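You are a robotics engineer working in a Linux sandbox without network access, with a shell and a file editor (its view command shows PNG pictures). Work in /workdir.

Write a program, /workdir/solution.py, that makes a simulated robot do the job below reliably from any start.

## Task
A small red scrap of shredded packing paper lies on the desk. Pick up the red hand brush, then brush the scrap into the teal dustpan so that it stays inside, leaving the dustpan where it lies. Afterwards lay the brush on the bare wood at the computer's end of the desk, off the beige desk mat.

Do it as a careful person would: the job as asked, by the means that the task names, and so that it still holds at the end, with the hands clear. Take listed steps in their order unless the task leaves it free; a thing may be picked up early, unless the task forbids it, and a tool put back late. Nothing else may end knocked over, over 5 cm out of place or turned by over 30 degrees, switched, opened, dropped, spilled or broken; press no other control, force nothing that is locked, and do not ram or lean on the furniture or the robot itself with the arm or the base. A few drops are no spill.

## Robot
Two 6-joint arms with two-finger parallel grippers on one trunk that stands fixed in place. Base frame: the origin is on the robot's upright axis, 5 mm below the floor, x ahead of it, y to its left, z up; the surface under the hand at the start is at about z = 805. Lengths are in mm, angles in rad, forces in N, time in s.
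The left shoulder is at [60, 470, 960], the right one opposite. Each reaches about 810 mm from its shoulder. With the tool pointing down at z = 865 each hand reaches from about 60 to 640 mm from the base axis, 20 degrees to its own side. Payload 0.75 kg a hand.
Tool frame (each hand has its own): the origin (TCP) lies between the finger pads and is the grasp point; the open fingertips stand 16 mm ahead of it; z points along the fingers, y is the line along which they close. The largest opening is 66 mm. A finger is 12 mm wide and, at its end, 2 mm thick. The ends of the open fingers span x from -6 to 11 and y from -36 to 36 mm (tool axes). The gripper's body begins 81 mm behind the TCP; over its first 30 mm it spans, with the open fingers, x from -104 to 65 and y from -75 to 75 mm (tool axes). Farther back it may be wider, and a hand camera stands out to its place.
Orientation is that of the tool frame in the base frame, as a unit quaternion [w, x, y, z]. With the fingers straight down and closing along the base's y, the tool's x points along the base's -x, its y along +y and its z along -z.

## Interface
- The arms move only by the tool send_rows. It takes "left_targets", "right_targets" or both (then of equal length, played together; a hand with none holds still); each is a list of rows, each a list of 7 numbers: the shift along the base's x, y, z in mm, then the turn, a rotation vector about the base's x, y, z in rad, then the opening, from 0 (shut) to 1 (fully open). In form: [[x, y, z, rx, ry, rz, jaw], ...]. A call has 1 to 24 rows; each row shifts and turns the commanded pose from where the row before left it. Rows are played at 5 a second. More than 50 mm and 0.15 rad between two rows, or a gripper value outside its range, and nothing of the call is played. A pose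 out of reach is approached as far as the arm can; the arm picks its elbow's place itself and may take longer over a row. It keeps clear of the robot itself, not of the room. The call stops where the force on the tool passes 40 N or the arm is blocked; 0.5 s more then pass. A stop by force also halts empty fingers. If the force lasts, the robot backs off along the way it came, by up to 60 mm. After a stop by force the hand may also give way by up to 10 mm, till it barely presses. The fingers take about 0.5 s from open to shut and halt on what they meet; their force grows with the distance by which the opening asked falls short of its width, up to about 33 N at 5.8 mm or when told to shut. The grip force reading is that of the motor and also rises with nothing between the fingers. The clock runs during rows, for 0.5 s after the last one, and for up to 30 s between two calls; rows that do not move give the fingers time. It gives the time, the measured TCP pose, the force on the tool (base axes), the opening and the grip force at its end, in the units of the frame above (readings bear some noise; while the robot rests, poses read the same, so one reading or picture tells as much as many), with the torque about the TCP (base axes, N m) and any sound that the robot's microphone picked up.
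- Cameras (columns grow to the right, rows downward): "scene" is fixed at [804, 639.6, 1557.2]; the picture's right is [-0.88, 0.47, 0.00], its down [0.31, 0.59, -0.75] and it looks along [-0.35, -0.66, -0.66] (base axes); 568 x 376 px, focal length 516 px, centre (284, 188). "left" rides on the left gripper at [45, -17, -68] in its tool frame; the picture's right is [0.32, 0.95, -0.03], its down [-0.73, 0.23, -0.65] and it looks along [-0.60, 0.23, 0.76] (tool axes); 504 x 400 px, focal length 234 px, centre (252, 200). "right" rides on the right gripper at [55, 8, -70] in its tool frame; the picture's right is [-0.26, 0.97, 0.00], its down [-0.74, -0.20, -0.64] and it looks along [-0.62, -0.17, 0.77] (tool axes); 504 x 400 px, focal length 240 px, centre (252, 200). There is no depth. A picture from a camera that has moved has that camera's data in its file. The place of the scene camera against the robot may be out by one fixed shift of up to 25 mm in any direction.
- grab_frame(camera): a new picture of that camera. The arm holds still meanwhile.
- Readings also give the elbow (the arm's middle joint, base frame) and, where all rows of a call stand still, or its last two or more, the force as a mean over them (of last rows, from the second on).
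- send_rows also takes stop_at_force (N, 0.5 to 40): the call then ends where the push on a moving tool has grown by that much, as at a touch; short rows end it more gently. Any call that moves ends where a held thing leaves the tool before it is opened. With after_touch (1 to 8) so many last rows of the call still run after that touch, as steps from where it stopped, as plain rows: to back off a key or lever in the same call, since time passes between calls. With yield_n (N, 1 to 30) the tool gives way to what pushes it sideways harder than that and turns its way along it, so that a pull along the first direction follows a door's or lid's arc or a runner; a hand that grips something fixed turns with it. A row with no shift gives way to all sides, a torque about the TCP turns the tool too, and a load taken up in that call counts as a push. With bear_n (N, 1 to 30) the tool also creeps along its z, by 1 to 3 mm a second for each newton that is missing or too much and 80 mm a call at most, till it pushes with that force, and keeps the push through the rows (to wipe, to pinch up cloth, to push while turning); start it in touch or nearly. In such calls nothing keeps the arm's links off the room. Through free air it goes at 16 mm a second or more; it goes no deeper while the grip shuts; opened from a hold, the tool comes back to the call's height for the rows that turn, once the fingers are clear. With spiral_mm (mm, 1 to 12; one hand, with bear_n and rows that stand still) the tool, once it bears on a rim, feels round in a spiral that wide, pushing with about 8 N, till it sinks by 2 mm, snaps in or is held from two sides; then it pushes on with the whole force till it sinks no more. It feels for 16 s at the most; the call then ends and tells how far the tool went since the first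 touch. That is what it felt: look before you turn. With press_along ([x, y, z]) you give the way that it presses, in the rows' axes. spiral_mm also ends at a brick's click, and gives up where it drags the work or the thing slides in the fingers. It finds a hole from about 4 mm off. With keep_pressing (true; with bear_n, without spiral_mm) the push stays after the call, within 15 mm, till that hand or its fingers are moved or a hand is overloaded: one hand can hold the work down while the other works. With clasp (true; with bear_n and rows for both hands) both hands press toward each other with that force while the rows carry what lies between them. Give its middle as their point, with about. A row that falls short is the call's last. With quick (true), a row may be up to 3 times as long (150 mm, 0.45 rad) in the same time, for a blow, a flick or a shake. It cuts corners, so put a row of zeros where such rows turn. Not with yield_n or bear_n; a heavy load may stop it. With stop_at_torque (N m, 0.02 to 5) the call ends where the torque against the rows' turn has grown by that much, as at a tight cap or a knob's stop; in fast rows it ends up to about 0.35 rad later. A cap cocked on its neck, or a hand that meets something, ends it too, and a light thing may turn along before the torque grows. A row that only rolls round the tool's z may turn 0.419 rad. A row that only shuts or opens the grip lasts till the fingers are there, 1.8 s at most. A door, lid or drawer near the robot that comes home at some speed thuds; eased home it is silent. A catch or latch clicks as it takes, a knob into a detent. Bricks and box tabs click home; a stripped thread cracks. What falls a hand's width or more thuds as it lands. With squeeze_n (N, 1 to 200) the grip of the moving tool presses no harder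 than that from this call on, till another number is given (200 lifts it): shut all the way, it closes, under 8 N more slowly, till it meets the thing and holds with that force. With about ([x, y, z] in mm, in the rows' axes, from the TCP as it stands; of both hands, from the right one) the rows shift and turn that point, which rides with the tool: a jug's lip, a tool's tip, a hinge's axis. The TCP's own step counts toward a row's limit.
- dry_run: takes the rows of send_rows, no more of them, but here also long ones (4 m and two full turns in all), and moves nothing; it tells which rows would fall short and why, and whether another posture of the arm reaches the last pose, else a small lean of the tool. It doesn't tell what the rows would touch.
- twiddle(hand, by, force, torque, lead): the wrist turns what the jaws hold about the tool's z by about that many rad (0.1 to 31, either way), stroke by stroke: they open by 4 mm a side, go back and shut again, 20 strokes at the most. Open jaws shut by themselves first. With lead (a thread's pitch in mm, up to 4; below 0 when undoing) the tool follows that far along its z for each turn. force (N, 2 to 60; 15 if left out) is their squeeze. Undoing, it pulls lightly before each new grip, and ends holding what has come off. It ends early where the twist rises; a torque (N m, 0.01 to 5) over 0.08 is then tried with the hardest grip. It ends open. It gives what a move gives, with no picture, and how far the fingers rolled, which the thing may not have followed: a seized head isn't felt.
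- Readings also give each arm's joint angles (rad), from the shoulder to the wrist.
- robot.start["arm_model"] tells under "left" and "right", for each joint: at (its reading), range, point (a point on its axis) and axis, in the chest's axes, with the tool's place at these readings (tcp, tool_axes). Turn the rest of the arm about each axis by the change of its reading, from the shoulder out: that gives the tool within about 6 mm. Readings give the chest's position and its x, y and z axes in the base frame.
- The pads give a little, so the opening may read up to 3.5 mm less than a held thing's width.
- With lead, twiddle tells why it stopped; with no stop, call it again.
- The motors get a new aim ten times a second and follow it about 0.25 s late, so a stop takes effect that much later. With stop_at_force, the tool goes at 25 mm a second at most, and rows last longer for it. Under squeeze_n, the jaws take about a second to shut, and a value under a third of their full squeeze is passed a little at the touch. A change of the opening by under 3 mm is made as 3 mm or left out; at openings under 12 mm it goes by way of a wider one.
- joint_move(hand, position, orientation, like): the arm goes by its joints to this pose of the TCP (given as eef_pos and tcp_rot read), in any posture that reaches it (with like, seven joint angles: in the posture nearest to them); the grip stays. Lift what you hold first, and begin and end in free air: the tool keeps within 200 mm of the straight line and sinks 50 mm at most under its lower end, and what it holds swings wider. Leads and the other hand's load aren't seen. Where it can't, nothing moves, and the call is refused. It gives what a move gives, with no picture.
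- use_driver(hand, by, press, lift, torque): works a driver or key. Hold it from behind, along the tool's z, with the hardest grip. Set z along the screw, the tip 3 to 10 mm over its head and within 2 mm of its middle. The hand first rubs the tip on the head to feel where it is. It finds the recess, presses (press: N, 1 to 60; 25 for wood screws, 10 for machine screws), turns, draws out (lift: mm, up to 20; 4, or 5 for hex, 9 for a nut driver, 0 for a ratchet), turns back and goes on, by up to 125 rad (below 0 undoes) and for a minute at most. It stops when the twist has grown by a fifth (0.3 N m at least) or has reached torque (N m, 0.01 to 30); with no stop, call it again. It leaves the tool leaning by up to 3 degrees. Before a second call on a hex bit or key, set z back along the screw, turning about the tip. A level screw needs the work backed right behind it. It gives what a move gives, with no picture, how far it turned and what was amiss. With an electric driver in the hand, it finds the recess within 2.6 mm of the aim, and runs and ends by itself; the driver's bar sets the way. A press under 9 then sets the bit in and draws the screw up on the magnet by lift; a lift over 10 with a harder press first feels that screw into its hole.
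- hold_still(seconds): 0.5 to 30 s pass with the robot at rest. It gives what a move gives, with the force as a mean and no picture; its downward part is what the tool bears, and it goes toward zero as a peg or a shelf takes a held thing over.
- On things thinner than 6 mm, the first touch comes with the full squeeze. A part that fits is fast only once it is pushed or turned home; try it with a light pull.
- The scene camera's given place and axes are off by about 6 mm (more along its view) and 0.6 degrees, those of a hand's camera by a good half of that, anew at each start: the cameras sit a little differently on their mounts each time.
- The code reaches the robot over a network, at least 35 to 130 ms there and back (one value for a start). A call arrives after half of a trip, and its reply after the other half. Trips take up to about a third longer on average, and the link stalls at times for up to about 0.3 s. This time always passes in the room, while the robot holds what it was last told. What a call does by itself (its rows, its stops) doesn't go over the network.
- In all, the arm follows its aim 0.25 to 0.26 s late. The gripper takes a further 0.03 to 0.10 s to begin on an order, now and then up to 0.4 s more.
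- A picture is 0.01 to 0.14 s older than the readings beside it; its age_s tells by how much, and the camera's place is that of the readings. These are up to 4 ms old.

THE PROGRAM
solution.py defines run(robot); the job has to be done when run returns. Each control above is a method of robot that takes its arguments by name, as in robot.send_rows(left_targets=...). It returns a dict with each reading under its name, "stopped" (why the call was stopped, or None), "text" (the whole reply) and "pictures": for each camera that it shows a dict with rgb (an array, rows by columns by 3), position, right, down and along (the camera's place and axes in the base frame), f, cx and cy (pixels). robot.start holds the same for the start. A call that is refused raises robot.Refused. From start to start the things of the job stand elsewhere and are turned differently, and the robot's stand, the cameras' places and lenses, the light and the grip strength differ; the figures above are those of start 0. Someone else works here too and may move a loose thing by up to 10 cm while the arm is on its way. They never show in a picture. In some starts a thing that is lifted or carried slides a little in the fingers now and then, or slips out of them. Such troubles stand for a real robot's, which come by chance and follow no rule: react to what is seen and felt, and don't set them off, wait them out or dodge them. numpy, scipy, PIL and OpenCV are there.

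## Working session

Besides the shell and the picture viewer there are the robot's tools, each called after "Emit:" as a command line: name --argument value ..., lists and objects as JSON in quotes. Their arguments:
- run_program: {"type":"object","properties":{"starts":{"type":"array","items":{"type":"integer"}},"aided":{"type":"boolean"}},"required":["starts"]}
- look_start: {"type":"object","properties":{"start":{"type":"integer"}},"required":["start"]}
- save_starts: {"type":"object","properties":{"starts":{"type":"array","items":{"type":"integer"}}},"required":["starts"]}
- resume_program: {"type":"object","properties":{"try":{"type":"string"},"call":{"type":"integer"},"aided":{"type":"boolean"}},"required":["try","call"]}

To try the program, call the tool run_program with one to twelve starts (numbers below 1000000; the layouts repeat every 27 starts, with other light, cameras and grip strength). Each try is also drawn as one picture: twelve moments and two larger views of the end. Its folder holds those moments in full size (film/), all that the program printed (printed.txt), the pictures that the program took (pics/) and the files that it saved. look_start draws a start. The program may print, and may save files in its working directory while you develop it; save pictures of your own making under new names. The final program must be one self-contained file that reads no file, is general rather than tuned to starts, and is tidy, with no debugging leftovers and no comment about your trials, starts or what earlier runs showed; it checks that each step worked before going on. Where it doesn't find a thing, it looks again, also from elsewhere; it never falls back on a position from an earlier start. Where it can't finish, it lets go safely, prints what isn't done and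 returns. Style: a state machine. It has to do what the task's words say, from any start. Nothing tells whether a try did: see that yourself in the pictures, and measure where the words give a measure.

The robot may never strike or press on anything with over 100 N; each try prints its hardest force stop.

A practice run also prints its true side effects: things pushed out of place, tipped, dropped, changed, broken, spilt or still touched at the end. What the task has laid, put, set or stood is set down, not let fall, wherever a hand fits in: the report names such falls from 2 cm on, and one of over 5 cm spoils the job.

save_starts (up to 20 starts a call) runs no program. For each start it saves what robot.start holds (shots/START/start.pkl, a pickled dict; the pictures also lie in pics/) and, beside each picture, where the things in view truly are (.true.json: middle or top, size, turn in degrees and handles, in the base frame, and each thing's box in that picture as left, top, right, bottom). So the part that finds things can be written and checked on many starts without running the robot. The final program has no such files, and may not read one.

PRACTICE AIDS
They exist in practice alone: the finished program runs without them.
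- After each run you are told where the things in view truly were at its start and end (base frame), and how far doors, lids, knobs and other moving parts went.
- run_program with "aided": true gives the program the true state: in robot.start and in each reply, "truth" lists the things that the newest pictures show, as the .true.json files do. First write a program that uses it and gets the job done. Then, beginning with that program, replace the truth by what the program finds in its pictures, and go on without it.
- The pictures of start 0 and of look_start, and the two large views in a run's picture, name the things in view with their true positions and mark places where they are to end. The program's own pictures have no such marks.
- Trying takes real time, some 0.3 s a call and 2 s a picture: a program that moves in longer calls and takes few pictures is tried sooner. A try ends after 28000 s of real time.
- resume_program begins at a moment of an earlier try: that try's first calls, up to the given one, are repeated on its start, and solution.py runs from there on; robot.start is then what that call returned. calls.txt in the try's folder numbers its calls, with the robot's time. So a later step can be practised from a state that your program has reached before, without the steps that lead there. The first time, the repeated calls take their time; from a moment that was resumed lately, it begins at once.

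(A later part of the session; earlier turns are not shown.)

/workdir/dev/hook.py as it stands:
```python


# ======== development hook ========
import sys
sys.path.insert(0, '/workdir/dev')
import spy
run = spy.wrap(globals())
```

```bash
cd /workdir; cat src/40_plan.py
```

```text
# ---------------------------------------------------------------- plans

# A stance of the held brush is (x, y, heading, pitch, lean), with x and y those of its tip.
# A style of stroke is (bearing from the heading at its start and at its end, pitch, lean,
# how far the scrap is to lie ahead of the tip, run-up, follow-through, risk). The scrap is
# pushed by the side of the bristles, pushed by their front, or drawn along under them.
STYLES = np.array(
    [(side * first, side * last, pitch, -side * 22, ahead, 24, -10, risk + pitch_risk + max(88 - first, 0) * pitch / 130)
     for side in (1, -1)
     for first, last, risk in ((66, 66, 0.4), (77, 77, 0), (88, 88, 0), (100, 100, 0), (112, 112, 0.5), (112, 88, 0.3),
                               (124, 100, 1.0))
     for pitch, ahead, pitch_risk in ((4, -28, 0), (6, -21, 0.1), (10, -16, 0.4), (14, -13, 1.0), (17, -11, 2.2))]
    + [(angle, angle, 12, 0, 0, 16, -6, 0.5 + (angle / 28) ** 2) for angle in (-35, -24, -12, 0, 12, 24)]
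    + [(angle, angle, 22, 0, -12, 32, 0, 0.9 + abs(angle - 180) / 40) for angle in (150, 165, 180, 195, 210)])

BRISTLES = np.array([(x, y, 0) for x in (0, -8, -16, -24, -33, -43, -54, -66, -79, -93, -107, -121, -135, -150)
                     for y in (-13, 13)] + [(0, -4, 0), (0, 4, 0)], float)
STOCK = np.array([(x, side * y, z) for x, y, z in ((2, 13, 45), (2, 13, 60), (-20, 16, 45), (-45, 17, 45), (-75, 17, 45))
                  for side in (-1, 1)], float)
SPINE = np.array([(x, 0, z) for x in range(0, -280, -15) for z in (15, 50)], float)
GRIPPER = np.array([(x, y, z) for x, z in ((65, -81), (-104, -111)) for y in (-75, 75)], float)
BULK = np.array([(0, 0, -20, 45), (0, 0, -110, 85), (-115, 0, -115, 60), (0, 0, -200, 60)], float)   # balls round a hand
TILTS = np.arange(-10, 61, 10.0)


def hazard(room):
    """What little room costs, counted in strokes."""
    return 4 * np.exp(-np.maximum(room, -8) / 4) + np.maximum(-8 - room, 0)


def between(start, end, step):
    """Points from one to another, at most a step apart in each coordinate."""
    return np.linspace(start, end, int(np.max(np.abs(np.subtract(end, start)) / step)) + 2)


def aimed(rotation, mount, spot, height, column=0.0, row=-0.35):
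    """Tool poses at a height over a spot that put it at a place in the picture, given in focal lengths."""
    sight = np.stack(np.broadcast_arrays(column, row, 1.0), -1) @ mount[:3, :3].T
    lens, ray = rotation @ mount[:3, 3], (rotation @ sight[..., None])[..., 0]
    return frame(rotation, spot + ray * ((height + lens[..., 2]) / np.minimum(ray[..., 2], -0.1))[..., None] - lens)


@dataclass
class Stroke:
    scrap: np.ndarray
    target: np.ndarray
    style: int
    start: np.ndarray
    end: np.ndarray


class Planner:
    """Finds strokes that lead the scrap into the dustpan, and ways for the brush between them."""

    REACH = 578     # from shoulder to wrist; a straighter arm reads its friction as a collision
    FREE_MAT = 105  # farther onto the mat stands the mouse
    DEPTH = 115     # to which the scrap is swept into the dustpan

    def __init__(self, world):
        self.world = world
        self.failures = []

    def placed(self, place, angles, points):
        """Points of the brush at stances, with their heights over the desk."""
        tip = np.concatenate([place, self.world.floor(place)[..., None]], -1)
        return tip[..., None, :] + points @ np.swapaxes(attitude(*np.moveaxis(angles, -1, 0)), -1, -2)

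    def hand_risks(self, place, angles):
        """The risk to the hand at stances, for each tilt that it can take about the hinge."""
        world = self.world
        tcp = self.placed(place, angles, world["grip"][None, :3])
        axes = attitude(angles[..., :1], -TILTS, angles[..., 2:]) @ DOWN
        corners = tcp[..., None, :] + GRIPPER @ np.swapaxes(axes, -1, -2)
        wrist = tcp + [0, 0, world.desk] - Arm.WRIST * axes[..., 2] - world.arms["left"].shoulder
        rooms = (self.REACH - length(wrist), (length(wrist[..., :2]) - 170) / 2,
                 np.minimum(corners[..., 2] - 40, world.plate_room(corners) - 35).min(-1), world.plate_room(tcp) - 40,
                 world.shelf.room(corners).min(-1))
        return sum(map(hazard, rooms)) + ((TILTS - 20) / 80) ** 2

    def hand(self, stance):
        """The pose of the left tool that gives the brush a stance."""
        risks = self.hand_risks(stance[:2], stance[2:])
        tilt = np.average(TILTS, weights=np.exp((risks.min() - risks) / 0.05))
        rotation = attitude(*stance[2:]) @ self.world.skew().T @ attitude(0, -stance[3] - tilt) @ DOWN
        return raised(frame(rotation, self.placed(stance[:2], stance[2:], self.world["grip"][None, :3])[0]), self.world.desk)

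    def risk(self, place, angles):
        """The risk of stances: to strike something, to leave the desk or to be out of reach."""
        world = self.world
        body = self.placed(place, angles, np.vstack([BRISTLES, STOCK]))
        depth, across = np.moveaxis(world.in_pan(place), -1, 0)
        # The bristles bend only sideways, so end on they would catch the lip and shove the dustpan.
        lip = np.maximum(np.maximum(np.abs(depth) - 8, np.abs(across) - 130),
                         np.abs(wrap(angles[..., 0] - world["pan"][2])) - 42)
        give = 12 * np.sin(np.radians(angles[..., :1])) ** 2 * (np.arange(body.shape[-2]) < len(BRISTLES))
        rooms = (pan_room(world.in_pan(body), body[..., 2] + 3).min(-1) - 4, (world.box_room(body) + give).min(-1), lip,
                 world.front.room(place) - 14, world.end.room(place) - 14, world.plate_room(body).min(-1) - 6,
                 np.maximum(world.mat.room(body) + self.FREE_MAT, 2 * (body[..., 2] - 40)).min(-1))
        return sum(map(hazard, rooms)) + self.hand_risks(place, angles).min(-1)

    def scrap_risk(self, start, ends):
        """The risk of straight ways for the scrap."""
        world = self.world
        points = np.linspace(start, ends, 60)[2:]
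        local = world.in_pan(points)
        rooms = (pan_room(local, 0) - 14, world.front.room(points) - 22, world.end.room(points) - 22,
                 world.mat.room(points) - 15, world.box_room(points) - 12)
        slant = wrap(bearing((ends - start).T) - world["pan"][2])
        return sum(map(hazard, rooms)).max(0) + crosses_lip(local[0], local[-1]) * (slant / 60) ** 2

    def strokes(self, scrap, targets):
        """The best stroke to each target, with its cost."""
        distance, course = length(targets - scrap.place), bearing((targets - scrap.place).T)
        headings = wrap(course[:, None] - STYLES[:, 0])
        target, style = np.nonzero((headings > -115) & (headings < 30))
        first, last, pitch, lean, ahead, run_up, through, cost = STYLES[style].T
        heading, way = headings[target, style], direction(course[target])
        angles = np.linspace(np.c_[heading, pitch, lean], np.c_[heading + first - last, pitch, lean], 14)
        progress = np.linspace(-run_up - scrap.extent(way), distance[target] + through, 14)
        places = scrap.place + way * progress[..., None] - ahead[:, None] * direction(angles[..., 0])
        stances = np.concatenate([places, angles], -1)
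        bristles = self.placed(places, angles, BRISTLES[6:28:4] * [1, 0, 0])
        propped = (self.world.floor(bristles) > bristles[..., 2]).any(-1).mean(0)
        cost = cost * (0.6 + distance[target] / 250) + self.risk(places, angles).max(0) + 4 * propped
        for place, failure in self.failures:
            if length(place - scrap.place) < 30:
                unlike = length((angles[0] - failure.start[2:]) / [20, 10, 20]) + np.abs(STYLES[failure.style, 0] - first) / 40
                cost += 1.5 * np.exp(-unlike)
        for k in np.unique(target):
            best = np.where(target == k, cost, np.inf).argmin()
            yield k, 1 + distance[k] / 400 + cost[best], Stroke(scrap.place, targets[k], style[best], *stances[[0, -1], best])

    def route(self, scrap):
        """The cheapest chain of strokes that ends in the dustpan, with its cost."""
        local = np.array([(depth, side * across) for depth in (-75, -48, -30, -16, 30, 70, 95, self.DEPTH, 180, 255, 300, 380)
                          for across in (15, 45, 70, 92, 146, 160, 178) for side in (-1, 1)], float)
        nodes = self.world.from_pan(local)
        goals = (local[:, 0] > 80) & (local[:, 0] <= self.DEPTH) & (np.abs(local[:, 1]) < 80)
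        shallow = goals * ((self.DEPTH - local[:, 0]) / 40 + (local[:, 1] / 130) ** 2)
        unsettled = np.ones(len(nodes), bool)
        queue = [(0, -1, -1, [])]
        while queue:
            cost, node, _, chain = heapq.heappop(queue)
            if chain:
                if goals[node]:
                    return cost, chain
                if not unsettled[node]:
                    continue
                unsettled[node] = False
                scrap = Scrap(nodes[node], np.zeros(2), 8)
            costs = cost + shallow + self.scrap_risk(scrap.place, nodes)
            distance = length(nodes - scrap.place)
            useful = unsettled & (distance > 20) & (distance < 300)
            useful = np.flatnonzero(useful & (costs < costs.min(where=useful, initial=np.inf) + 12))
            for k, more, stroke in self.strokes(scrap, nodes[useful]) if len(useful) else ():
                heapq.heappush(queue, (costs[useful[k]] + more, useful[k], node, chain + [stroke]))
        raise Trouble("no stroke leads into the dustpan")

    def rows(self, stroke, shift):
        """The stances of a stroke whose start is shifted, row by row. Only a brisk one gets the scrap over the lip."""
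        before, after = self.world.in_pan(np.array([stroke.scrap, stroke.target]))
        tries = sum(length(place - stroke.scrap) < 30 for place, _ in self.failures)
        pace = min(60 + 15 * tries, 90) if crosses_lip(before, after) else 20
        way = stroke.end - stroke.start - shift
        shares = np.r_[np.arange(0, length(way[:2]) - 5, pace) / length(way[:2]), 1]
        return stroke.start + shift + shares[:, None] * way

    def withdrawal(self, stroke):
        """The stance after a stroke that frees the scrap and lets the camera see it."""
        back = np.r_[direction(bearing(stroke.scrap - stroke.target)), 0, 0, 0]
        options = [(np.r_[stroke.end[:3], pitch, share * stroke.end[4]] + distance * back, share + (60 - distance) / 30)
                   for distance in (30, 45, 60) for share in (-1.25, 0, 1) for pitch in (stroke.end[3], stroke.end[3] + 8)]
        return min(options, key=lambda option: option[1] + self.risk(option[0][:2], option[0][2:]))[0]

    def drag_risk(self, place, angles, scrap):
        """The risk of stances on the way from one stroke to the next."""
        world = self.world
        heading, pitch, lean = np.moveaxis(angles, -1, 0)
        bristles = self.placed(place, angles, BRISTLES)
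        scrap_room = np.maximum(length(bristles[..., :2] - scrap.place) - 16, 3 * (bristles[..., 2] - 12)).min(-1)
        # Steep bristles hook behind the top of the dustpan's ramp, unless the brush leans toward the lip.
        depth, across = np.moveaxis(world.in_pan(place), -1, 0)
        outward = lean * np.sin(np.radians(world["pan"][2] - heading))
        hooks = (depth > 0) & (depth < 65) & (np.abs(across) < 122) & (pitch > 6) & (outward < 19)
        return (3 * self.risk(place, angles) + hazard(scrap_room / 2) + 3 * hooks + np.abs(pitch) / 200
                + np.maximum(5 - world.mat.room(place), 0) / 20 + np.maximum(80 - world.front.room(place), 0) / 100)

    def transfer(self, start, goal, scrap):
        """Stances that drag the brush from one to another, round the scrap and the dustpan's walls."""
        world = self.world
        corners = np.array([start[:2], goal[:2], world.from_pan([0, 0])]) - goal[:2]
        xs, ys = (goal[k] + 10 * np.arange(corners[:, k].min() // 10 - 8, corners[:, k].max() // 10 + 10) for k in (0, 1))
        headings = np.arange(goal[2] % 10 - 120, 30, 10)
        places = np.stack(np.meshgrid(xs, ys, indexing="ij"), -1)
        outward = 28 * np.sign(np.sin(np.radians(world["pan"][2] - start[2])))
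        layers = [(max(start[3], 4), start[4]), goal[3:], (5, 0), (14, 0), (26, 0), (14, outward), (26, outward)]
        angles = np.array([[(heading, *layer) for layer in layers] for heading in headings])
        cost = np.stack([self.drag_risk(places[:, :, None], fan, scrap) for fan in angles], 2)
        node, last = ((*(np.abs(ticks - value).argmin() for ticks, value in zip((xs, ys, headings), stance)), layer)
                      for layer, stance in enumerate((start, goal)))
        steps = 0.25 * length((np.stack(np.indices((3, 3, 3)), -1) - 1) * [1, 1, 1.5])
        switch = 0.8
        to_go = np.full(cost.shape, np.inf)
        to_go[last] = 0
        for _ in range(300):
            stepped = ndimage.grey_erosion(to_go, structure=-steps[..., None], mode="nearest")
            better = cost + np.minimum(stepped, to_go.min(-1, keepdims=True) + switch)
            if not (better < np.minimum(to_go, to_go[node])).any():
                break
            to_go = np.minimum(to_go, better)
        padded, path = np.pad(to_go, 1, constant_values=np.inf)[..., 1:], [start]
        while node != last:
            if len(path) > 300:
                raise Trouble("there is no way for the brush")
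            x, y, heading, layer = node
            around = padded[x:x + 3, y:y + 3, heading:heading + 3, layer] + steps
            if around.min() < to_go[x, y, heading].min() + switch:
                node = (*np.add(node[:3], np.unravel_index(around.argmin(), around.shape)) - 1, layer)
            else:
                node = (x, y, heading, to_go[x, y, heading].argmin())
            path.append(np.r_[places[node[:2]], angles[node[2:]]])
        return [*ndimage.uniform_filter1d(np.array(path), 3, axis=0, mode="nearest")[1:-1], goal]

    def aside(self, stance, suspects, lens):
        """A stance on open wood in which the brush is well out of the lines from a camera to some places."""
        world = self.world
        ticks = np.arange(-240, 241, 20.0)
        places = stance[:2] + np.stack(np.meshgrid(ticks, ticks), -1).reshape(-1, 1, 2)
        angles = np.array([(heading, 0, 0) for heading in np.arange(-100, 21, 10.0)])
        spine = self.placed(places, angles, SPINE[:22:4])[..., None, :2]
        sight = np.linspace(suspects, (suspects + lens[:2]) / 2, 4).reshape(-1, 2)
        rooms = (length(spine - sight).min((-2, -1)) - 40, world.front.room(places) - 80, world.end.room(places) - 80,
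                 world.back.room(places) - 80, world.mat.room(places) - 30, pan_room(world.in_pan(places), 0) - 30)
        cost = (3 * self.risk(places, angles) + sum(hazard(room / 3) for room in rooms)
                + length(places - stance[:2]) / 300 + np.abs(angles[:, 0] + 80) / 40)
        place, heading = np.unravel_index(cost.argmin(), cost.shape)
        return np.r_[places[place, 0], angles[heading]]

    def resting_place(self):
        """The stance on the bare wood in which the brush is best clear of everything."""
        world = self.world
        ticks = np.arange(-330, 331, 10.0)
        places = world.from_pan([105, 0]) + np.stack(np.meshgrid(ticks, ticks), -1).reshape(-1, 1, 2)
        angles = np.array([(heading, 0, 0) for heading in np.arange(-105, 21, 3.0)])
        body = self.placed(places, angles, np.linspace([0, 0, 0], [-278, 0, 0], 12))
        local = world.in_pan(body)
        ramp = length(local - np.clip(local, [0, -122], [200, 122]))
        rooms = (np.minimum(pan_room(local, 0), ramp) - 24, world.mat.room(body) - 40, world.front.room(body) - 35,
                 world.end.room(body) - 45, world.back.room(body) - 40)
        cost = sum(hazard(room.min(-1) / 2) for room in rooms) + self.hand_risks(places, angles).min(-1)
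        place, heading = np.unravel_index(cost.argmin(), cost.shape)
        return np.r_[places[place, 0], angles[heading]]

    def viewpoints(self, target, mount, stance, left_tools, shunned):
        """Poses of the right tool from which its camera sees a place, the best first.

        The left tool will pass through the given poses and leave the brush in that stance.
        The camera keeps away from the shunned places.
        """
        world = self.world
        now, spot = world.tool("right", world.arms["right"].aim), np.r_[target, world.desk]
        heading, pitch, lean, column, row, height = np.random.default_rng(0).uniform(
            [-100, -35, -35, -0.5, -0.6, 215], [75, 40, 35, 0.5, 0.2, 300], (4000, 6)).T
        tools = np.concatenate([[now], aimed(attitude(heading, pitch, lean) @ DOWN, mount, spot, height, column, row)])
        cameras, bulk = tools @ mount, apply(tools, BULK[:, :3])
        lenses, radii = cameras[:, :3, 3], BULK[:, 3]
        brush = self.placed(stance[:2], stance[2:], SPINE) + [0, 0, world.desk]
        left = apply(np.array(left_tools), BULK[:, :3])

        def gap(points, balls):
            return (length(points[..., None, :] - balls) - radii).min(-1)

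        wanted = np.vstack([spot, apply(world.pose("pan"), SHAPES["pan"][0][1]), brush[1:20:2]])
        points = apply(np.linalg.inv(cameras), wanted)
        x, y = np.moveaxis(points[..., :2] / np.maximum(points[..., 2:], 10), -1, 0)
        rays = points @ mount[:3, :3].T
        by_fingers = mount[:3, 3] + rays * (9 - mount[0, 3]) / np.minimum(rays[..., :1], -1)
        margin = np.min([0.95 - np.abs(x), 0.75 - np.abs(y),
                         np.maximum(by_fingers[..., 2] - 25, 2 * (24 - np.abs(by_fingers[..., 1]))) / 150], 0)
        rise = np.arange(8, 200, 8.0)
        sight = spot + rise[:, None] * ((lenses - spot) / (lenses - spot)[:, 2:])[:, None]
        free = np.min([pan_room(world.in_pan(sight), rise), length(sight[:, :12, None] - brush).min((1, 2))[:, None] - 20 + 0 * rise,
                       gap(sight, left[-1])], (0, 2))
        passage = np.linspace(bulk[0], bulk, 5)[1:]
        rooms = (self.REACH - 15 - length(bulk[:, -1] - world.arms["right"].shoulder),
                 (world.end.room(bulk) + 45 - radii).min(1), (world.shelf.room(bulk) - radii).min(1),
                 (gap(passage, left[0]) - radii).min((0, 2)) - 20,
                 np.min([gap(bulk, balls) - radii for balls in left], (0, 2)) - 20)
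        cost = 5 * sum(map(hazard, rooms)) + hazard(np.maximum(free / 2, -2)) + hazard(np.maximum(60 * margin[:, 0], -4))
        cost += length(lenses - spot) ** 2 / (lenses - spot)[:, 2] / 200 + 3 * (margin[:, 1:] < 0).mean(1)
        cost[1:] += 0.3 + length(bulk[1:] - bulk[0]).max(1) / 400
        for place in shunned:
            cost += 4 * np.exp(-length(lenses - place) / 60)
        return tools[cost.argsort()[:30]]
```

```bash
cd /workdir; cat src/50_job.py
```

```text
# ---------------------------------------------------------------- the job

@dataclass
class Grip:
    place: tuple    # of the TCP in the brush's frame
    tilt: float     # of the tool
    widths: tuple   # between which the opening lies when the grip holds


class Job:
    """The state machine. Each state is a method that returns the next one."""

    HEAD = Grip((-105, 0, 55), 10, (30, 40))
    HANDLE = Grip((-253, 0, 64), 25, (16, 26))
    ROUND = [(130, 0), (-70, 0), (-40, -170), (-40, 170), (150, -190), (150, 190), (330, -130), (330, 130)]

    def __init__(self, robot):
        self.robot = robot
        self.arms = {hand: Arm(robot, hand) for hand in ("left", "right")}
        self.left = self.arms["left"]
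        self.world = World(self.arms)
        self.planner = Planner(self.world)
        self.views = [View(hand, robot.start["pictures"][hand], self.arms) for hand in self.arms]
        self.mounts = {view.hand: view.mount for view in self.views}
        self.scrap = self.stroke = self.planned_for = None
        self.seen = set()   # since the brush last moved
        self.lifted = self.swept = self.laid = False
        self.strokes_left, self.troubles_left = 30, 8
        for view in self.views:
            self.world.learn(view)

    # -- moving

    def tool(self, hand):
        return self.world.tool(hand, self.arms[hand].aim)

    def joint_path(self, hand, poses, speed=35):
        """The joint angles, row by row, that lead a tool through poses, or None where they are out of reach."""
        arm, offset = self.arms[hand], self.world[hand]
        pose, joints, path = self.tool(hand), arm.aim + offset, []
        for goal in poses:
            for part in between(np.zeros(6), difference(goal, pose), [speed] * 3 + [max(speed / 400, 0.12)] * 3)[1:]:
                joints, miss = arm.inverse(advance(pose, part), joints)
                if miss > 3:
                    return None
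                path.append(joints - offset)
            pose = goal
        return path

    def move(self, hand, poses, speed=35):
        path = self.joint_path(hand, poses, speed)
        if not path:
            raise Trouble(f"a pose is out of the {hand} arm's reach")
        self.arms[hand].follow(path, quick=speed > 48)

    def settle(self, pose, speed=20):
        """Bring the left tool closely to a pose."""
        for _ in range(4):
            self.move("left", [pose], speed)
            if length(difference(pose, self.world.tool("left", self.left.joints))[:3]) < 3:
                break

    def lift_to(self, height):
        """Raise the left tool to at least a height over the desk."""
        tool = self.tool("left")
        self.move("left", [raised(tool, max(self.world.desk + height - tool[2, 3], 0))], 20)

    def holds(self, grip):
        return grip.widths[0] < self.left.width < grip.widths[1]

    def grasp(self, grip):
        """Close the left hand on the standing brush, looking again on the way down."""
        def pose():
            return self.world.pose("brush") @ frame(attitude(0, -grip.tilt) @ DOWN, grip.place)

        for _ in range(4):
            expected = pose()
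            self.move("left", [raised(expected, 70)])
            if "brush" not in self.look("left"):
                raise Trouble("the brush is not where it was")
            if length(difference(pose(), expected)[:3]) < 12:
                break
        self.laid = False
        self.settle(pose())
        self.left.set_jaw(0)
        if not self.holds(grip):
            raise Trouble("the fingers missed the brush")

    def release(self):
        if self.world.held:
            self.world.reset("brush", [*self.stance()[:3], 0])
            self.world.held = False
        self.left.set_jaw(1)
        self.world.loosen("brush", [8, 8, 3, 1])
        self.lift_to(135)

    def stance(self):
        pose = self.world.held_brush(self.left.aim) if self.world.held else self.world.pose("brush")
        heading, lean, pitch = Rotation.from_matrix(pose[:3, :3]).as_euler("ZXY", degrees=True)
        return np.r_[pose[:2, 3], heading, pitch, lean]

    def drag(self, stances, speed=35):
        step = np.array([60, 60, 12, 12, 12]) * max(speed / 48, 1)
        legs = [between(start, end, step)[1:] for start, end in zip([self.stance(), *stances], stances)]
        self.seen.clear()
        self.move("left", [self.planner.hand(stance) for stance in np.vstack(legs)], speed)
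        if not self.holds(self.HANDLE):
            raise Trouble("the brush has slipped")

    def travel(self, goal):
        """Drag the brush to a stance while the right hand keeps out of its way."""
        path = self.planner.transfer(self.stance(), goal, self.scrap)
        self.watch(self.scrap.place, path)
        self.drag(path)

    def swing_on_heel(self):
        """Press the handle down, which lifts the tip, and swing the tip off whatever lies under it."""
        now = self.stance()
        heel = now[:2] - 150 * direction(now[2])
        swung = min((np.r_[heel + 150 * direction(now[2] + turn), now[2] + turn, 0, 0] for turn in (22, -22)),
                    key=lambda stance: self.planner.risk(stance[:2], stance[2:]))
        self.drag([np.r_[now[:3], -2.5, 0], np.r_[swung[:3], -2.5, 0], np.r_[swung[:3], 5, 0]], 15)

    def stand_brush(self, stance):
        """Ease the brush down onto all its bristles and let go."""
        self.drag([np.r_[stance[:3], -1.5, 0]] * 2, 6)
        self.settle(self.planner.hand(np.r_[stance[:3], 0, 0]), 6)
        self.release()

    # -- looking

    def look(self, hand):
        """Take a picture and learn from it. Gives the things that it shows."""
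        self.views.append(View(hand, self.robot.grab_frame(camera=hand)["pictures"][hand], self.arms))
        del self.views[6:-10]
        shown = self.world.learn(self.views[-1])
        self.seen |= shown
        return shown

    def look_at(self, hand, place, heading, height=235):
        """Look at a place of the desk, as steeply as the arm's reach allows."""
        rotations = attitude(heading, np.arange(10, -40, -2)) @ DOWN
        poses = aimed(rotations, self.mounts[hand], np.r_[place[:2], self.world.desk], height)
        stretch = length(apply(poses, [[0, 0, -Arm.WRIST]])[:, 0] - self.arms[hand].shoulder)
        self.move(hand, [poses[np.maximum(stretch, Planner.REACH - 25).argmin()]])
        return self.look(hand)

    def locate(self, hand, thing):
        """Look over that hand's side of the desk until a thing has been found."""
        side = 1 if hand == "left" else -1
        for ahead, aside, heading in ((460, 130, 0), (420, 220, 10), (520, 170, 20), (400, 120, 30)):
            if thing not in self.world.known:
                self.look_at(hand, [ahead, side * aside], -side * heading, 270)
        if thing not in self.world.known:
            raise Trouble(f"the {thing} is not in sight")

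    def watch(self, place, stances=(), shunned=()):
        """Bring the right camera to where it sees a place and is out of the way of the brush's next stances.

        Tells whether the camera has moved.
        """
        tools = [self.tool("left"), *map(self.planner.hand, stances)]
        stance = stances[-1] if len(stances) else self.stance()
        for pose in self.planner.viewpoints(place, self.mounts["right"], stance, tools, shunned):
            if np.allclose(pose, self.tool("right")):
                return False
            if self.joint_path("right", [pose]):
                self.move("right", [pose])
                return True
        raise Trouble("the right arm reaches no viewpoint")

    def sighting(self, views):
        """The scrap as these pictures best show it, or None."""
        def doubt(scrap):
            astray = min(length(scrap.place - self.scrap.place) / 60, 2) if self.scrap else 0
            return 5 * (not scrap.plain) + abs(length(scrap.half) - 12) / 2 - 3 * scrap.contrast + astray

        return min((scrap for view in views for scrap in self.world.scraps(view)), key=doubt, default=None)

    def glances(self, places):
        """Look at one place after another, and from elsewhere when a place comes up again."""
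        tried = []
        for place in places:
            if self.watch(place, shunned=[lens for spot, lens in tried if length(spot - place) < 50]) or not tried:
                self.look("right")
                tried.append((place, self.world.camera(self.views[-1])[:3, 3]))
                yield self.views[-len(tried):]

    def confirm(self, thing, middle):
        """Make sure that a picture has shown a thing since the brush last moved."""
        glances = self.glances([apply(self.world.pose(thing), [middle, 0, 0])[:2]] * 4)
        while thing not in self.seen:
            if not next(glances, None):
                raise Trouble(f"the {thing} is not where it should be")

    def spot_scrap(self, places):
        """Look at places until the scrap shows plainly. Gives the best sighting, or None."""
        scrap = None
        for views in self.glances(places):
            scrap = self.sighting(views)
            if scrap and scrap.plain:
                break
        return scrap

    def search_scrap(self):
        scrap = self.spot_scrap([place for place in self.world.from_pan(self.ROUND) if self.world.wood_room(place) > -30])
        if not scrap:
            raise Trouble("the scrap is not in sight")
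        return scrap

    def suspects(self):
        """Where the last stroke may have left the scrap."""
        origin = self.stroke.scrap if self.stroke else self.scrap.place
        return np.array([self.scrap.place, origin, (origin + self.scrap.place) / 2, self.scrap.place])

    def note(self, scrap):
        depth, across = self.world.in_pan(scrap.place)
        self.scrap, self.swept = scrap, scrap.plain and (68 if self.swept else 76) < depth < 205 and abs(across) < 98

    # -- states

    def survey(self):
        """Find the brush, the dustpan, the borders of the bare wood and the scrap."""
        world = self.world
        self.locate("left", "brush")
        self.look_at("left", apply(world.pose("brush"), [-140, 0, 0]), -20)
        self.locate("right", "pan")
        middle = world.from_pan([105, 0])
        self.look_at("right", middle + [-130, 60], 45)
        self.look_at("right", middle + [90, 60], 20)
        self.look_at("left", apply(world.pose("brush"), [-60, 0, 0]), -85)
        others = [([-180, 30], 60), ([-100, 0], 20), ([130, 40], 35)]
        while not world.map_desk(self.views):
            if not others:
                raise Trouble("the borders of the bare wood are not in sight")
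            offset, heading = others.pop()
            self.look_at("right", middle + offset, heading, 270)
        self.note(self.sighting(self.views) or self.search_scrap())
        return self.pick_up

    def pick_up(self):
        """Lift the brush by its head and stand it clear of the dustpan, ready for the working grip."""
        self.grasp(self.HEAD)
        brush, tool = self.world.pose("brush"), self.tool("left")
        shift = -brush[:3, 0] * np.clip(self.world.mat.room(brush[:2, 3]) - 55, 0, 40)
        goal = advance(tool, np.r_[shift, 0, 0, 0])
        self.move("left", [raised(tool, 30), raised(goal, 30)], 15)
        self.lifted = self.holds(self.HEAD)
        if not self.lifted:
            raise Trouble("the brush has slipped")
        self.settle(goal, 8)
        self.world["brush"][:2] += shift[:2]
        self.release()
        return self.take_handle

    def take_handle(self):
        """Take the brush by the end of its handle and tip it onto its front bristles."""
        self.grasp(self.HANDLE)
        tcp = (np.linalg.inv(self.world.pose("brush")) @ self.world.tool("left", self.left.joints))[:3, 3]
        self.world.reset("grip", [tcp[0], 0, tcp[2], 0, 0])
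        self.world.held = True
        self.drag([np.r_[self.stance()[:3], 10, 0]], 15)
        return self.find_scrap

    def find_scrap(self):
        """See where the scrap lies now."""
        scrap = self.spot_scrap(self.suspects())
        if not (scrap and scrap.plain):
            self.look("left")
            scrap = self.sighting(self.views[-1:])
        self.confirm("pan", 120)
        self.confirm("brush", -60)
        if not (scrap and scrap.plain):
            return self.peek
        self.note(scrap)
        return self.decide

    def peek(self):
        """Raise the handle and look under the brush."""
        steep = np.r_[self.stance()[:3], 28, 0]
        if self.planner.risk(steep[:2], steep[2:]) > 3:
            return self.uncover
        self.watch(self.scrap.place, [steep])
        self.drag([steep], 20)
        scrap = self.spot_scrap([steep[:2] - 25 * direction(steep[2])] * 2 + [self.world.from_pan([170, 0])])
        if not (scrap and scrap.plain):
            return self.uncover
        self.note(scrap)
        return self.decide

    def uncover(self):
        """Take the brush aside. Look along the last stroke, under the brush, and all round the dustpan."""
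        aside = self.planner.aside(self.stance(), self.suspects(), self.tool("right")[:3, 3])
        self.travel(np.r_[aside[:3], 8, 0])
        self.swing_on_heel()
        scrap = self.spot_scrap([*self.suspects(), aside[:2], aside[:2]]) or self.search_scrap()
        self.confirm("pan", 120)
        self.note(scrap)
        return self.decide

    def decide(self):
        """Judge the last stroke and the grip."""
        if self.stroke and length(self.scrap.place - self.stroke.target) > 25:
            self.planner.failures.append((self.scrap.place, self.stroke))
        self.stroke = None
        self.world.map_desk(self.views)
        if self.swept or not self.strokes_left:
            return self.lay_down
        if (np.abs(self.world["grip"][:3] - self.HANDLE.place) > [16, 8, 12]).any():
            return self.regrip
        return self.approach

    def approach(self):
        """Plan the next stroke and bring the brush to its start."""
        self.strokes_left -= 1
        self.stroke = stroke = self.planner.route(self.scrap)[1][0]
        self.planned_for = self.world.lip()
        path = self.planner.transfer(self.stance(), stroke.start, self.scrap)
        # Upright, the brush does not hide the scrap; on its heel, bent front bristles also spring straight.
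        risk = self.planner.risk(stroke.start[:2], stroke.start[2:])
        pauses = [np.r_[stroke.start[:3], pitch, 0] for pitch in (-1, stroke.start[3])]
        path += [pause for pause in pauses if self.planner.risk(pause[:2], pause[2:]) < risk + 1.5][:1]
        self.watch(self.scrap.place, path)
        self.drag(path)
        return self.sweep

    def sweep(self):
        """Look once more and make the stroke, unless the scrap or the dustpan has moved meanwhile."""
        scrap = self.spot_scrap([self.scrap.place])
        scrap = scrap if scrap and scrap.plain else self.scrap
        self.confirm("brush", -60)
        shift = np.r_[scrap.place - self.scrap.place, 0, 0, 0]
        if length(shift) > 10 or length(self.world.lip() - self.planned_for).max() > 8:
            self.scrap, self.stroke = scrap, None
            return self.find_scrap
        path = self.planner.rows(self.stroke, shift)
        self.watch(self.stroke.target, [self.planner.withdrawal(self.stroke), *path])
        self.scrap = Scrap(self.stroke.target, scrap.half)
        self.drag(path[:1])
        self.drag(path[1:], max(1.5 * length(path[1] - path[0]), 30))
        return self.withdraw

    def withdraw(self):
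        """Take the brush back off the scrap, unless that is seen to have stayed behind."""
        self.look("right")
        scrap = self.sighting(self.views[-1:])
        if not scrap and self.world.floor(self.stroke.target):
            scrap = self.spot_scrap([self.stroke.scrap])
        if scrap and scrap.plain and length(scrap.place - self.stroke.target) > 35:
            self.scrap = scrap
        else:
            self.drag([self.planner.withdrawal(self.stroke)], 20)
        return self.find_scrap

    def regrip(self):
        """Stand the brush, which has slid in the fingers, on open wood."""
        aside = self.planner.aside(self.stance(), self.scrap.place[None], self.tool("right")[:3, 3])
        self.travel(np.r_[aside[:3], 3, 0])
        self.stand_brush(aside)
        return self.take_handle

    def lay_down(self):
        """Stand the brush on the bare wood, once a picture has shown the place to be still clear."""
        rest, lip = self.planner.resting_place(), self.world.lip()
        self.travel(np.r_[rest[:3], 3, 0])
        self.confirm("brush", -60)
        self.confirm("pan", 120)
        if length(self.world.lip() - lip).max() > 12:
            raise Trouble("the dustpan has moved")
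        self.stand_brush(rest)
        return self.inspect

    def inspect(self):
        """With the hands clear, see that the brush is on the wood and the scrap in the dustpan."""
        seen = self.look("left")
        self.lift_to(205)
        if "brush" not in seen | self.look("left"):
            raise Trouble("the brush does not stand where it was laid")
        self.laid = self.world.wood_room(apply(self.world.pose("brush"), SPINE)).min() > 12
        self.note(self.spot_scrap([self.scrap.place] * 3) or self.search_scrap())
        if not (self.laid and (self.swept or not self.strokes_left)):
            raise Trouble("the job does not hold yet")
        return None

    def recover(self):
        """After trouble, go on from what the fingers feel and the cameras show."""
        if self.world.held and self.holds(self.HANDLE):
            self.world.loosen("grip", [6, 1, 4, 1, 2])
            self.lift_to(120)
            return self.find_scrap
        self.let_go()
        if not self.scrap:
            return self.survey
        if "brush" not in self.look("left"):
            self.world.known.discard("brush")
            self.watch(self.world.pose("brush")[:2, 3])
            self.look("right")
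            self.move("right", [self.arms["right"].home])
            self.locate("left", "brush")
        self.watch(self.scrap.place, [self.stance()])
        return self.take_handle if self.lifted else self.pick_up

    def let_go(self):
        """Lower whatever is still in the fingers to the desk, open them and lift the hand clear."""
        if self.left.jaw < 1:
            if self.left.width > 8 and self.world.held:
                self.move("left", [self.planner.hand(np.r_[self.stance()[:3], 0, 0])], 10)
            elif self.left.width > 8:
                self.move("left", [raised(self.tool("left"), self.world.desk + 60 - self.tool("left")[2, 3])], 10)
            self.release()
        self.lift_to(190)

    def after_trouble(self):
        """The state that follows a failed one: recover while there is patience, then wind up."""
        self.troubles_left -= 1
        if self.troubles_left > 0:
            return self.recover
        if self.troubles_left == 0 and self.world.held and self.holds(self.HANDLE):
            return self.lay_down
        return self.let_go if self.troubles_left > -3 else None


def run(robot):
    job = Job(robot)
    state = job.survey
    while state:
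        try:
            state = state()
        except (Trouble, robot.Refused) as trouble:
            print(f"Trouble in {state.__name__}: {trouble}")
            state = job.after_trouble()
    if not job.swept:
        print("Not done: the scrap is not in the dustpan.")
    if not job.laid:
        print("Not done: the brush has not been seen to lie on the bare wood.")
```

```bash
cd /workdir; cat dev/e10.py dev/tw.py dev/spy.py dev/build.py dev/log.sh dev/sub.py
```

```text
from tw import *
import time
ims=[];ss=list(map(int,sys.argv[1:])) or list(range(27))
for s in ss:
    w,S=world(s);p=Planner(w);t=time.time();c,ch=p.route(S);im=sketch(w)
    print(s,'%.1f %.1fs'%(c,time.time()-t),w.in_pan(S.place).round(),*['| phi%d/%d h%d p%d -> %s'%(*STYLES[k.style,:2],k.start[2],k.start[3],w.in_pan(k.target).round()) for k in ch])
    for k in ch: stance(im,k.start,(0,180,0));stance(im,k.end,(0,0,255));cv2.arrowedLine(im,F(k.scrap),F(k.target),(255,0,0),2)
    ims.append(im)
mont(ims,'/workdir/dev/m.png',min(7,len(ss)),.35 if len(ss)>8 else .6,ss)
"worlds from truth, and plan drawings"
from rl import *
from truth import truth,start
def world(s):
    T=truth(s);r=Rb();r.start=start(s);arms={h:Arm(r,h) for h in('left','right')};w=World(arms)
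    D=T['standing desk right end_top'];a=D['yaw']+90;o=np.array(D['top'][:2]);ex,ey=direction([a,a+90])
    w.reset('desk',D['top'][2]);P=true_pan(T);w.reset('pan',[*P[:2,3],bearing(P[:,0])]);B=true_brush(T);w.reset('brush',[*B[:2,3],bearing(B[:,0]),2])
    w.front=Edge(ex,o@ex-262);w.mat=Edge(-ey,-o@ey-220);w.back=Edge(-ex,-o@ex-250);w.flank=Edge(-ey,-o@ey+88);w.shelf=Edge(-ex,-o@ex-215);w.end=Edge(ey,o@ey-215)
    w.reset('grip',[-253,0,64,0,0]);S=T['paper shred']
    return w,Scrap(np.array(S['centre'][:2]),12*direction(S['yaw']))
F=lambda p:(int(400-p[1]),int(850-p[0]))
def sketch(w):
    im=np.full((750,800,3),255,np.uint8)
    for e in(w.front,w.mat,w.back,w.end):
        c=e.inward*e.offset;t=e.inward[::-1]*[1,-1]*2000;cv2.line(im,F(c-t),F(c+t),(0,0,0),1)
    for l in([[0,122],[205,122],[205,-122],[0,-122]],[[205,12],[342,12],[342,-12],[205,-12]]): cv2.polylines(im,[np.array([F(p) for p in w.from_pan(l)])],False,(0,150,150),3)
    cv2.polylines(im,[np.array([F(p) for p in w.from_pan([[0,122],[0,-122]])])],False,(0,150,150),1)
    return im
def stance(im,c,col): cv2.line(im,F(c[:2]),F(c[:2]-150*direction(c[2])),col,2);cv2.line(im,F(c[:2]),F(c[:2]-253*direction(c[2])),col,1)
"wraps the program for development: logs replies, prints comparisons with the truth"
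import pickle,time,traceback,os,signal
import numpy as np
def wrap(G):
    real=G['run'];Job=G['Job'];World=G['World'];Planner=G['Planner']
    L=[];T={};out=[];J={}
    i=lambda v:' '.join('%d'%round(float(k)) for k in np.ravel(v))
    def say(*a): out.append(' '.join(map(str,a)))
    def note(o):
        tr=o.get('truth') or []
        if isinstance(tr,dict): tr=tr['things']
        for t in tr: T[t['name']+('_top' if 'top' in t else '')]=t
        if 't' in o: J['t']=o['t']
    class R:
        def __init__(s,r): s.r=r;s.start=r.start;s.Refused=r.Refused;L.append(dict(r.start));note(r.start)
        def __getattr__(s,n):
            f=getattr(s.r,n)
            def g(**k):
                signal.alarm(0)
                if time.time()-J['t0']>2400 or len(L)>420: raise SystemError('watchdog: too long')
                o=f(**k);signal.alarm(240);d={a:b for a,b in o.items() if a!='pictures'};d['call']=(n,k)
                if n=='grab_frame': d['cam']=k['camera'];d['pic']=dict(o['pictures'][k['camera']])
                L.append(d);note(o)
                if o.get('stopped'): say('   STOP',len(L)-1,o['stopped'][:150])
                return o
            return g
    def tpan():
        P=T['dustpan'];return np.r_[P['centre'][:2]+171.5*G['direction'](P['yaw']),P['yaw']+180]
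    def rel(p):
        x,y,h=tpan();return (np.array(p[:2])-[x,y])@G['direction']([h,h+90]).T
    def status(job):
        w=job.world;s=''
        if 'dustpan' in T and 'paper shred' in T:
            J.setdefault('p0',np.r_[T['dustpan']['centre'][:2],T['dustpan']['yaw']]);S=T['paper shred']
            s+=' TRUE S[%s a%d t%d] dpan[%s]'%(i(rel(S['centre'])),(S['yaw']-tpan()[2])%180,S['tilt'],i(G['wrap'](np.r_[T['dustpan']['centre'][:2],T['dustpan']['yaw']]-J['p0'])))
            if 'hand brush' in T and 'brush' in w.known and 'pan' in w.known:
                B=T['hand brush'];P=w.pose('brush');c=G['apply'](P,[-138,0,39])
                s+=' berr[%s z%d y%.1f]'%(i(w.in_pan(c)-rel(B['centre'])),round(c[2]-w.desk-B['centre'][2]+T['standing desk right end_top']['top'][2]),G['wrap'](G['bearing'](P[:,0])-w['pan'][2]-B['yaw']+tpan()[2]))
        return s
    def state(n):
        f=getattr(Job,n)
        def g(job):
            J['job']=job;say('%s @%d t%d'%(n.upper(),len(L)-1,J.get('t',0)))
            try: r=f(job)
            except G['Trouble'] as e: say('   TROUBLE',e,status(job));raise
            w=job.world
            if n in('find_scrap','peek','uncover','survey','inspect','recover'): say('   ->',('S[%s]'%i(w.in_pan(job.scrap.place)) if job.scrap else ''),status(job),('grip['+i(w['grip'])+'] w%.1f'%job.left.width if w.held else ''))
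            return r
        g.__name__=n;setattr(Job,n,g)
    names=list(Job.__dict__);
    for n in names[names.index('survey'):]:
        if callable(Job.__dict__[n]) and n not in('after_trouble','decide'): state(n)
    m=World.measure;srch=World.search;ln=World.learn
    def learn(w,v,*a):
        pre={t:m(w,t,v)[0] for t in sorted(w.known)};J['s']=[];r=ln(w,v,*a)
        say('    pic',len(L)-1,v.hand[0],''.join(sorted(x[0] for x in r)),*['%s(%d %.2f %.1f)'%(t[0],f.hits,f.agreement,f.surprise) for t,f in pre.items()],*J['s'],*(['sc[%s L%d c%.2f d%d]'%(i(w.in_pan(c.place)),2*G['length'](c.half),c.contrast,G['length'](w.camera(v)[:3,3]-np.r_[c.place,w.desk])) for c in w.scraps(v)] if w.mat else []))
        return r
    def search(w,t,v):
        r=srch(w,t,v)
        if r[0]: J['s'].append('found-%s(%d %.2f %.1f)'%(t[0],r[0].hits,r[0].agreement,r[0].surprise))
        return r
    World.learn=learn;World.search=search
    rt=Planner.route
    def route(p,s):
        t=time.time();c,ch=rt(p,s);ST=G['STYLES']
        say('    plan %.1f %.1fs'%(c,time.time()-t),*['| phi%d/%d h%d p%d ->[%s]'%(*ST[k.style,:2],k.start[2],k.start[3],i(p.world.in_pan(k.target))) for k in ch[:1]],'+%d'%(len(ch)-1))
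        return c,ch
    Planner.route=route
    def run(robot):
        def bark(*a): raise SystemError('watchdog: stuck')
        J['t0']=time.time();signal.signal(signal.SIGALRM,bark);signal.alarm(240)
        try: real(R(robot))
        except BaseException: say(traceback.format_exc()[-700:])
        finally:
            signal.alarm(0);pickle.dump(L,open('log.pkl','wb'));open('spy.txt','w').write('\n'.join(out)+'\n')
            print('strokes',sum(l.startswith('SWEEP') for l in out),'troubles',sum('TROUBLE' in l for l in out),'t',J.get('t'),'wall',int(time.time()-J['t0']),'cpu',int(time.process_time()));print(out[-1][:110])
    return run
import glob,sys,shutil
src=''.join(open(f).read() for f in sorted(glob.glob('/workdir/src/*.py')))
open('/workdir/dev/sweep.py','w').write(src)
if 'final' in sys.argv: open('/workdir/solution.py','w').write(src)
elif 'dev' in sys.argv: open('/workdir/solution.py','w').write(src+open('/workdir/dev/hook.py').read())
grep -E '^   (->|TROUBLE|STOP| plan)|^UNCOVER|^PEEK|^LAY|^REGRIP|^TAKE' /workdir/runs/$1/spy.txt | sed 's/berr.*//; s/ dpan\[0 0 0\]//; s/^ *//; s/ TRUE S/T/; s/ [0-9.]*s |//' | head -${2:-40} | tr '\n' ' ' | sed 's/plan/\n plan/g' | cut -c1-210; echo
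def sub(f,a,b):
    import glob
    f=f if '.' in f else glob.glob(f'/workdir/src/*{f}*')[0]
    s=open(f).read();assert s.count(a)==1,(f,s.count(a),a);open(f,'w').write(s.replace(a,b))
def cut(f,a,z,b):
    import glob
    f=f if '.' in f else glob.glob(f'/workdir/src/*{f}*')[0]
    s=open(f).read();assert s.count(a)==1,(f,s.count(a),a);i=s.index(a);k=s.index(z,i+1) if z else len(s);open(f,'w').write(s[:i]+b+s[k:])
```

```bash
cd /workdir; python dev/build.py; time python dev/e10.py 2 3 13 16 19 23 24 25
```

```text
2 11.6 11.2s [376. -89.] | phi112/88 h-63 p4 -> [ 300. -178.] | phi88/88 h-89 p4 -> [ 180. -178.] | phi0/0 h-5 p12 -> [ -30. -160.] | phi-24/-24 h-66 p12 -> [-30.  15.] | phi-100/-100 h-69 p6 -> [115.  45.]
3 24.9 5.1s [410. -62.] | phi100/100 h-68 p4 -> [ 255. -178.] | phi0/0 h-8 p12 -> [ -16. -160.] | phi-35/-35 h-60 p12 -> [-16. -45.] | phi-66/-66 h-66 p14 -> [30. 15.] | phi-112/-88 h-53 p10 -> [115.  45.]
13 14.6 6.7s [ 381. -144.] | phi88/88 h-82 p4 -> [ 255. -178.] | phi0/0 h-13 p12 -> [ -30. -160.] | phi-35/-35 h-64 p12 -> [-30. -45.] | phi-100/-100 h-48 p14 -> [70. 45.] | phi-88/-88 h-72 p6 -> [115.  70.]
16 13.4 5.9s [ 346. -239.] | phi12/12 h-45 p12 -> [ 255. -178.] | phi0/0 h-3 p12 -> [ -30. -160.] | phi-35/-35 h-59 p12 -> [-16.  15.] | phi-100/-100 h-67 p10 -> [115.  45.]
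19 14.0 8.9s [347. -47.] | phi88/88 h-75 p10 -> [255. -70.] | phi88/88 h0 p10 -> [ 255. -178.] | phi0/0 h-5 p12 -> [ -30. -160.] | phi-24/-24 h-68 p12 -> [-30.  15.] | phi-100/-100 h-70 p6 -> [115.  45.]
23 16.1 5.4s [ 413. -102.] | phi88/88 h-83 p4 -> [ 255. -178.] | phi0/0 h-24 p12 -> [ -16. -160.] | phi-35/-35 h-60 p12 -> [-48. -45.] | phi-112/-88 h-60 p10 -> [115.  45.]
24 9.4 8.0s [ 306. -140.] | phi88/88 h-53 p4 -> [ 255. -178.] | phi0/0 h-5 p12 -> [ -30. -160.] | phi-24/-24 h-68 p12 -> [-30.  15.] | phi-100/-100 h-70 p6 -> [115.  45.]
25 28.9 3.5s [398.  -4.] | phi88/88 h-37 p6 -> [ 255. -178.] | phi0/0 h-3 p12 -> [ -16. -160.] | phi-35/-35 h-55 p12 -> [-16.  45.] | phi-100/-100 h-51 p10 -> [30. 70.] | phi-124/-100 h-56 p10 -> [115.  70.]
real	0m55.370s
user	0m52.051s
sys	0m3.323s
```

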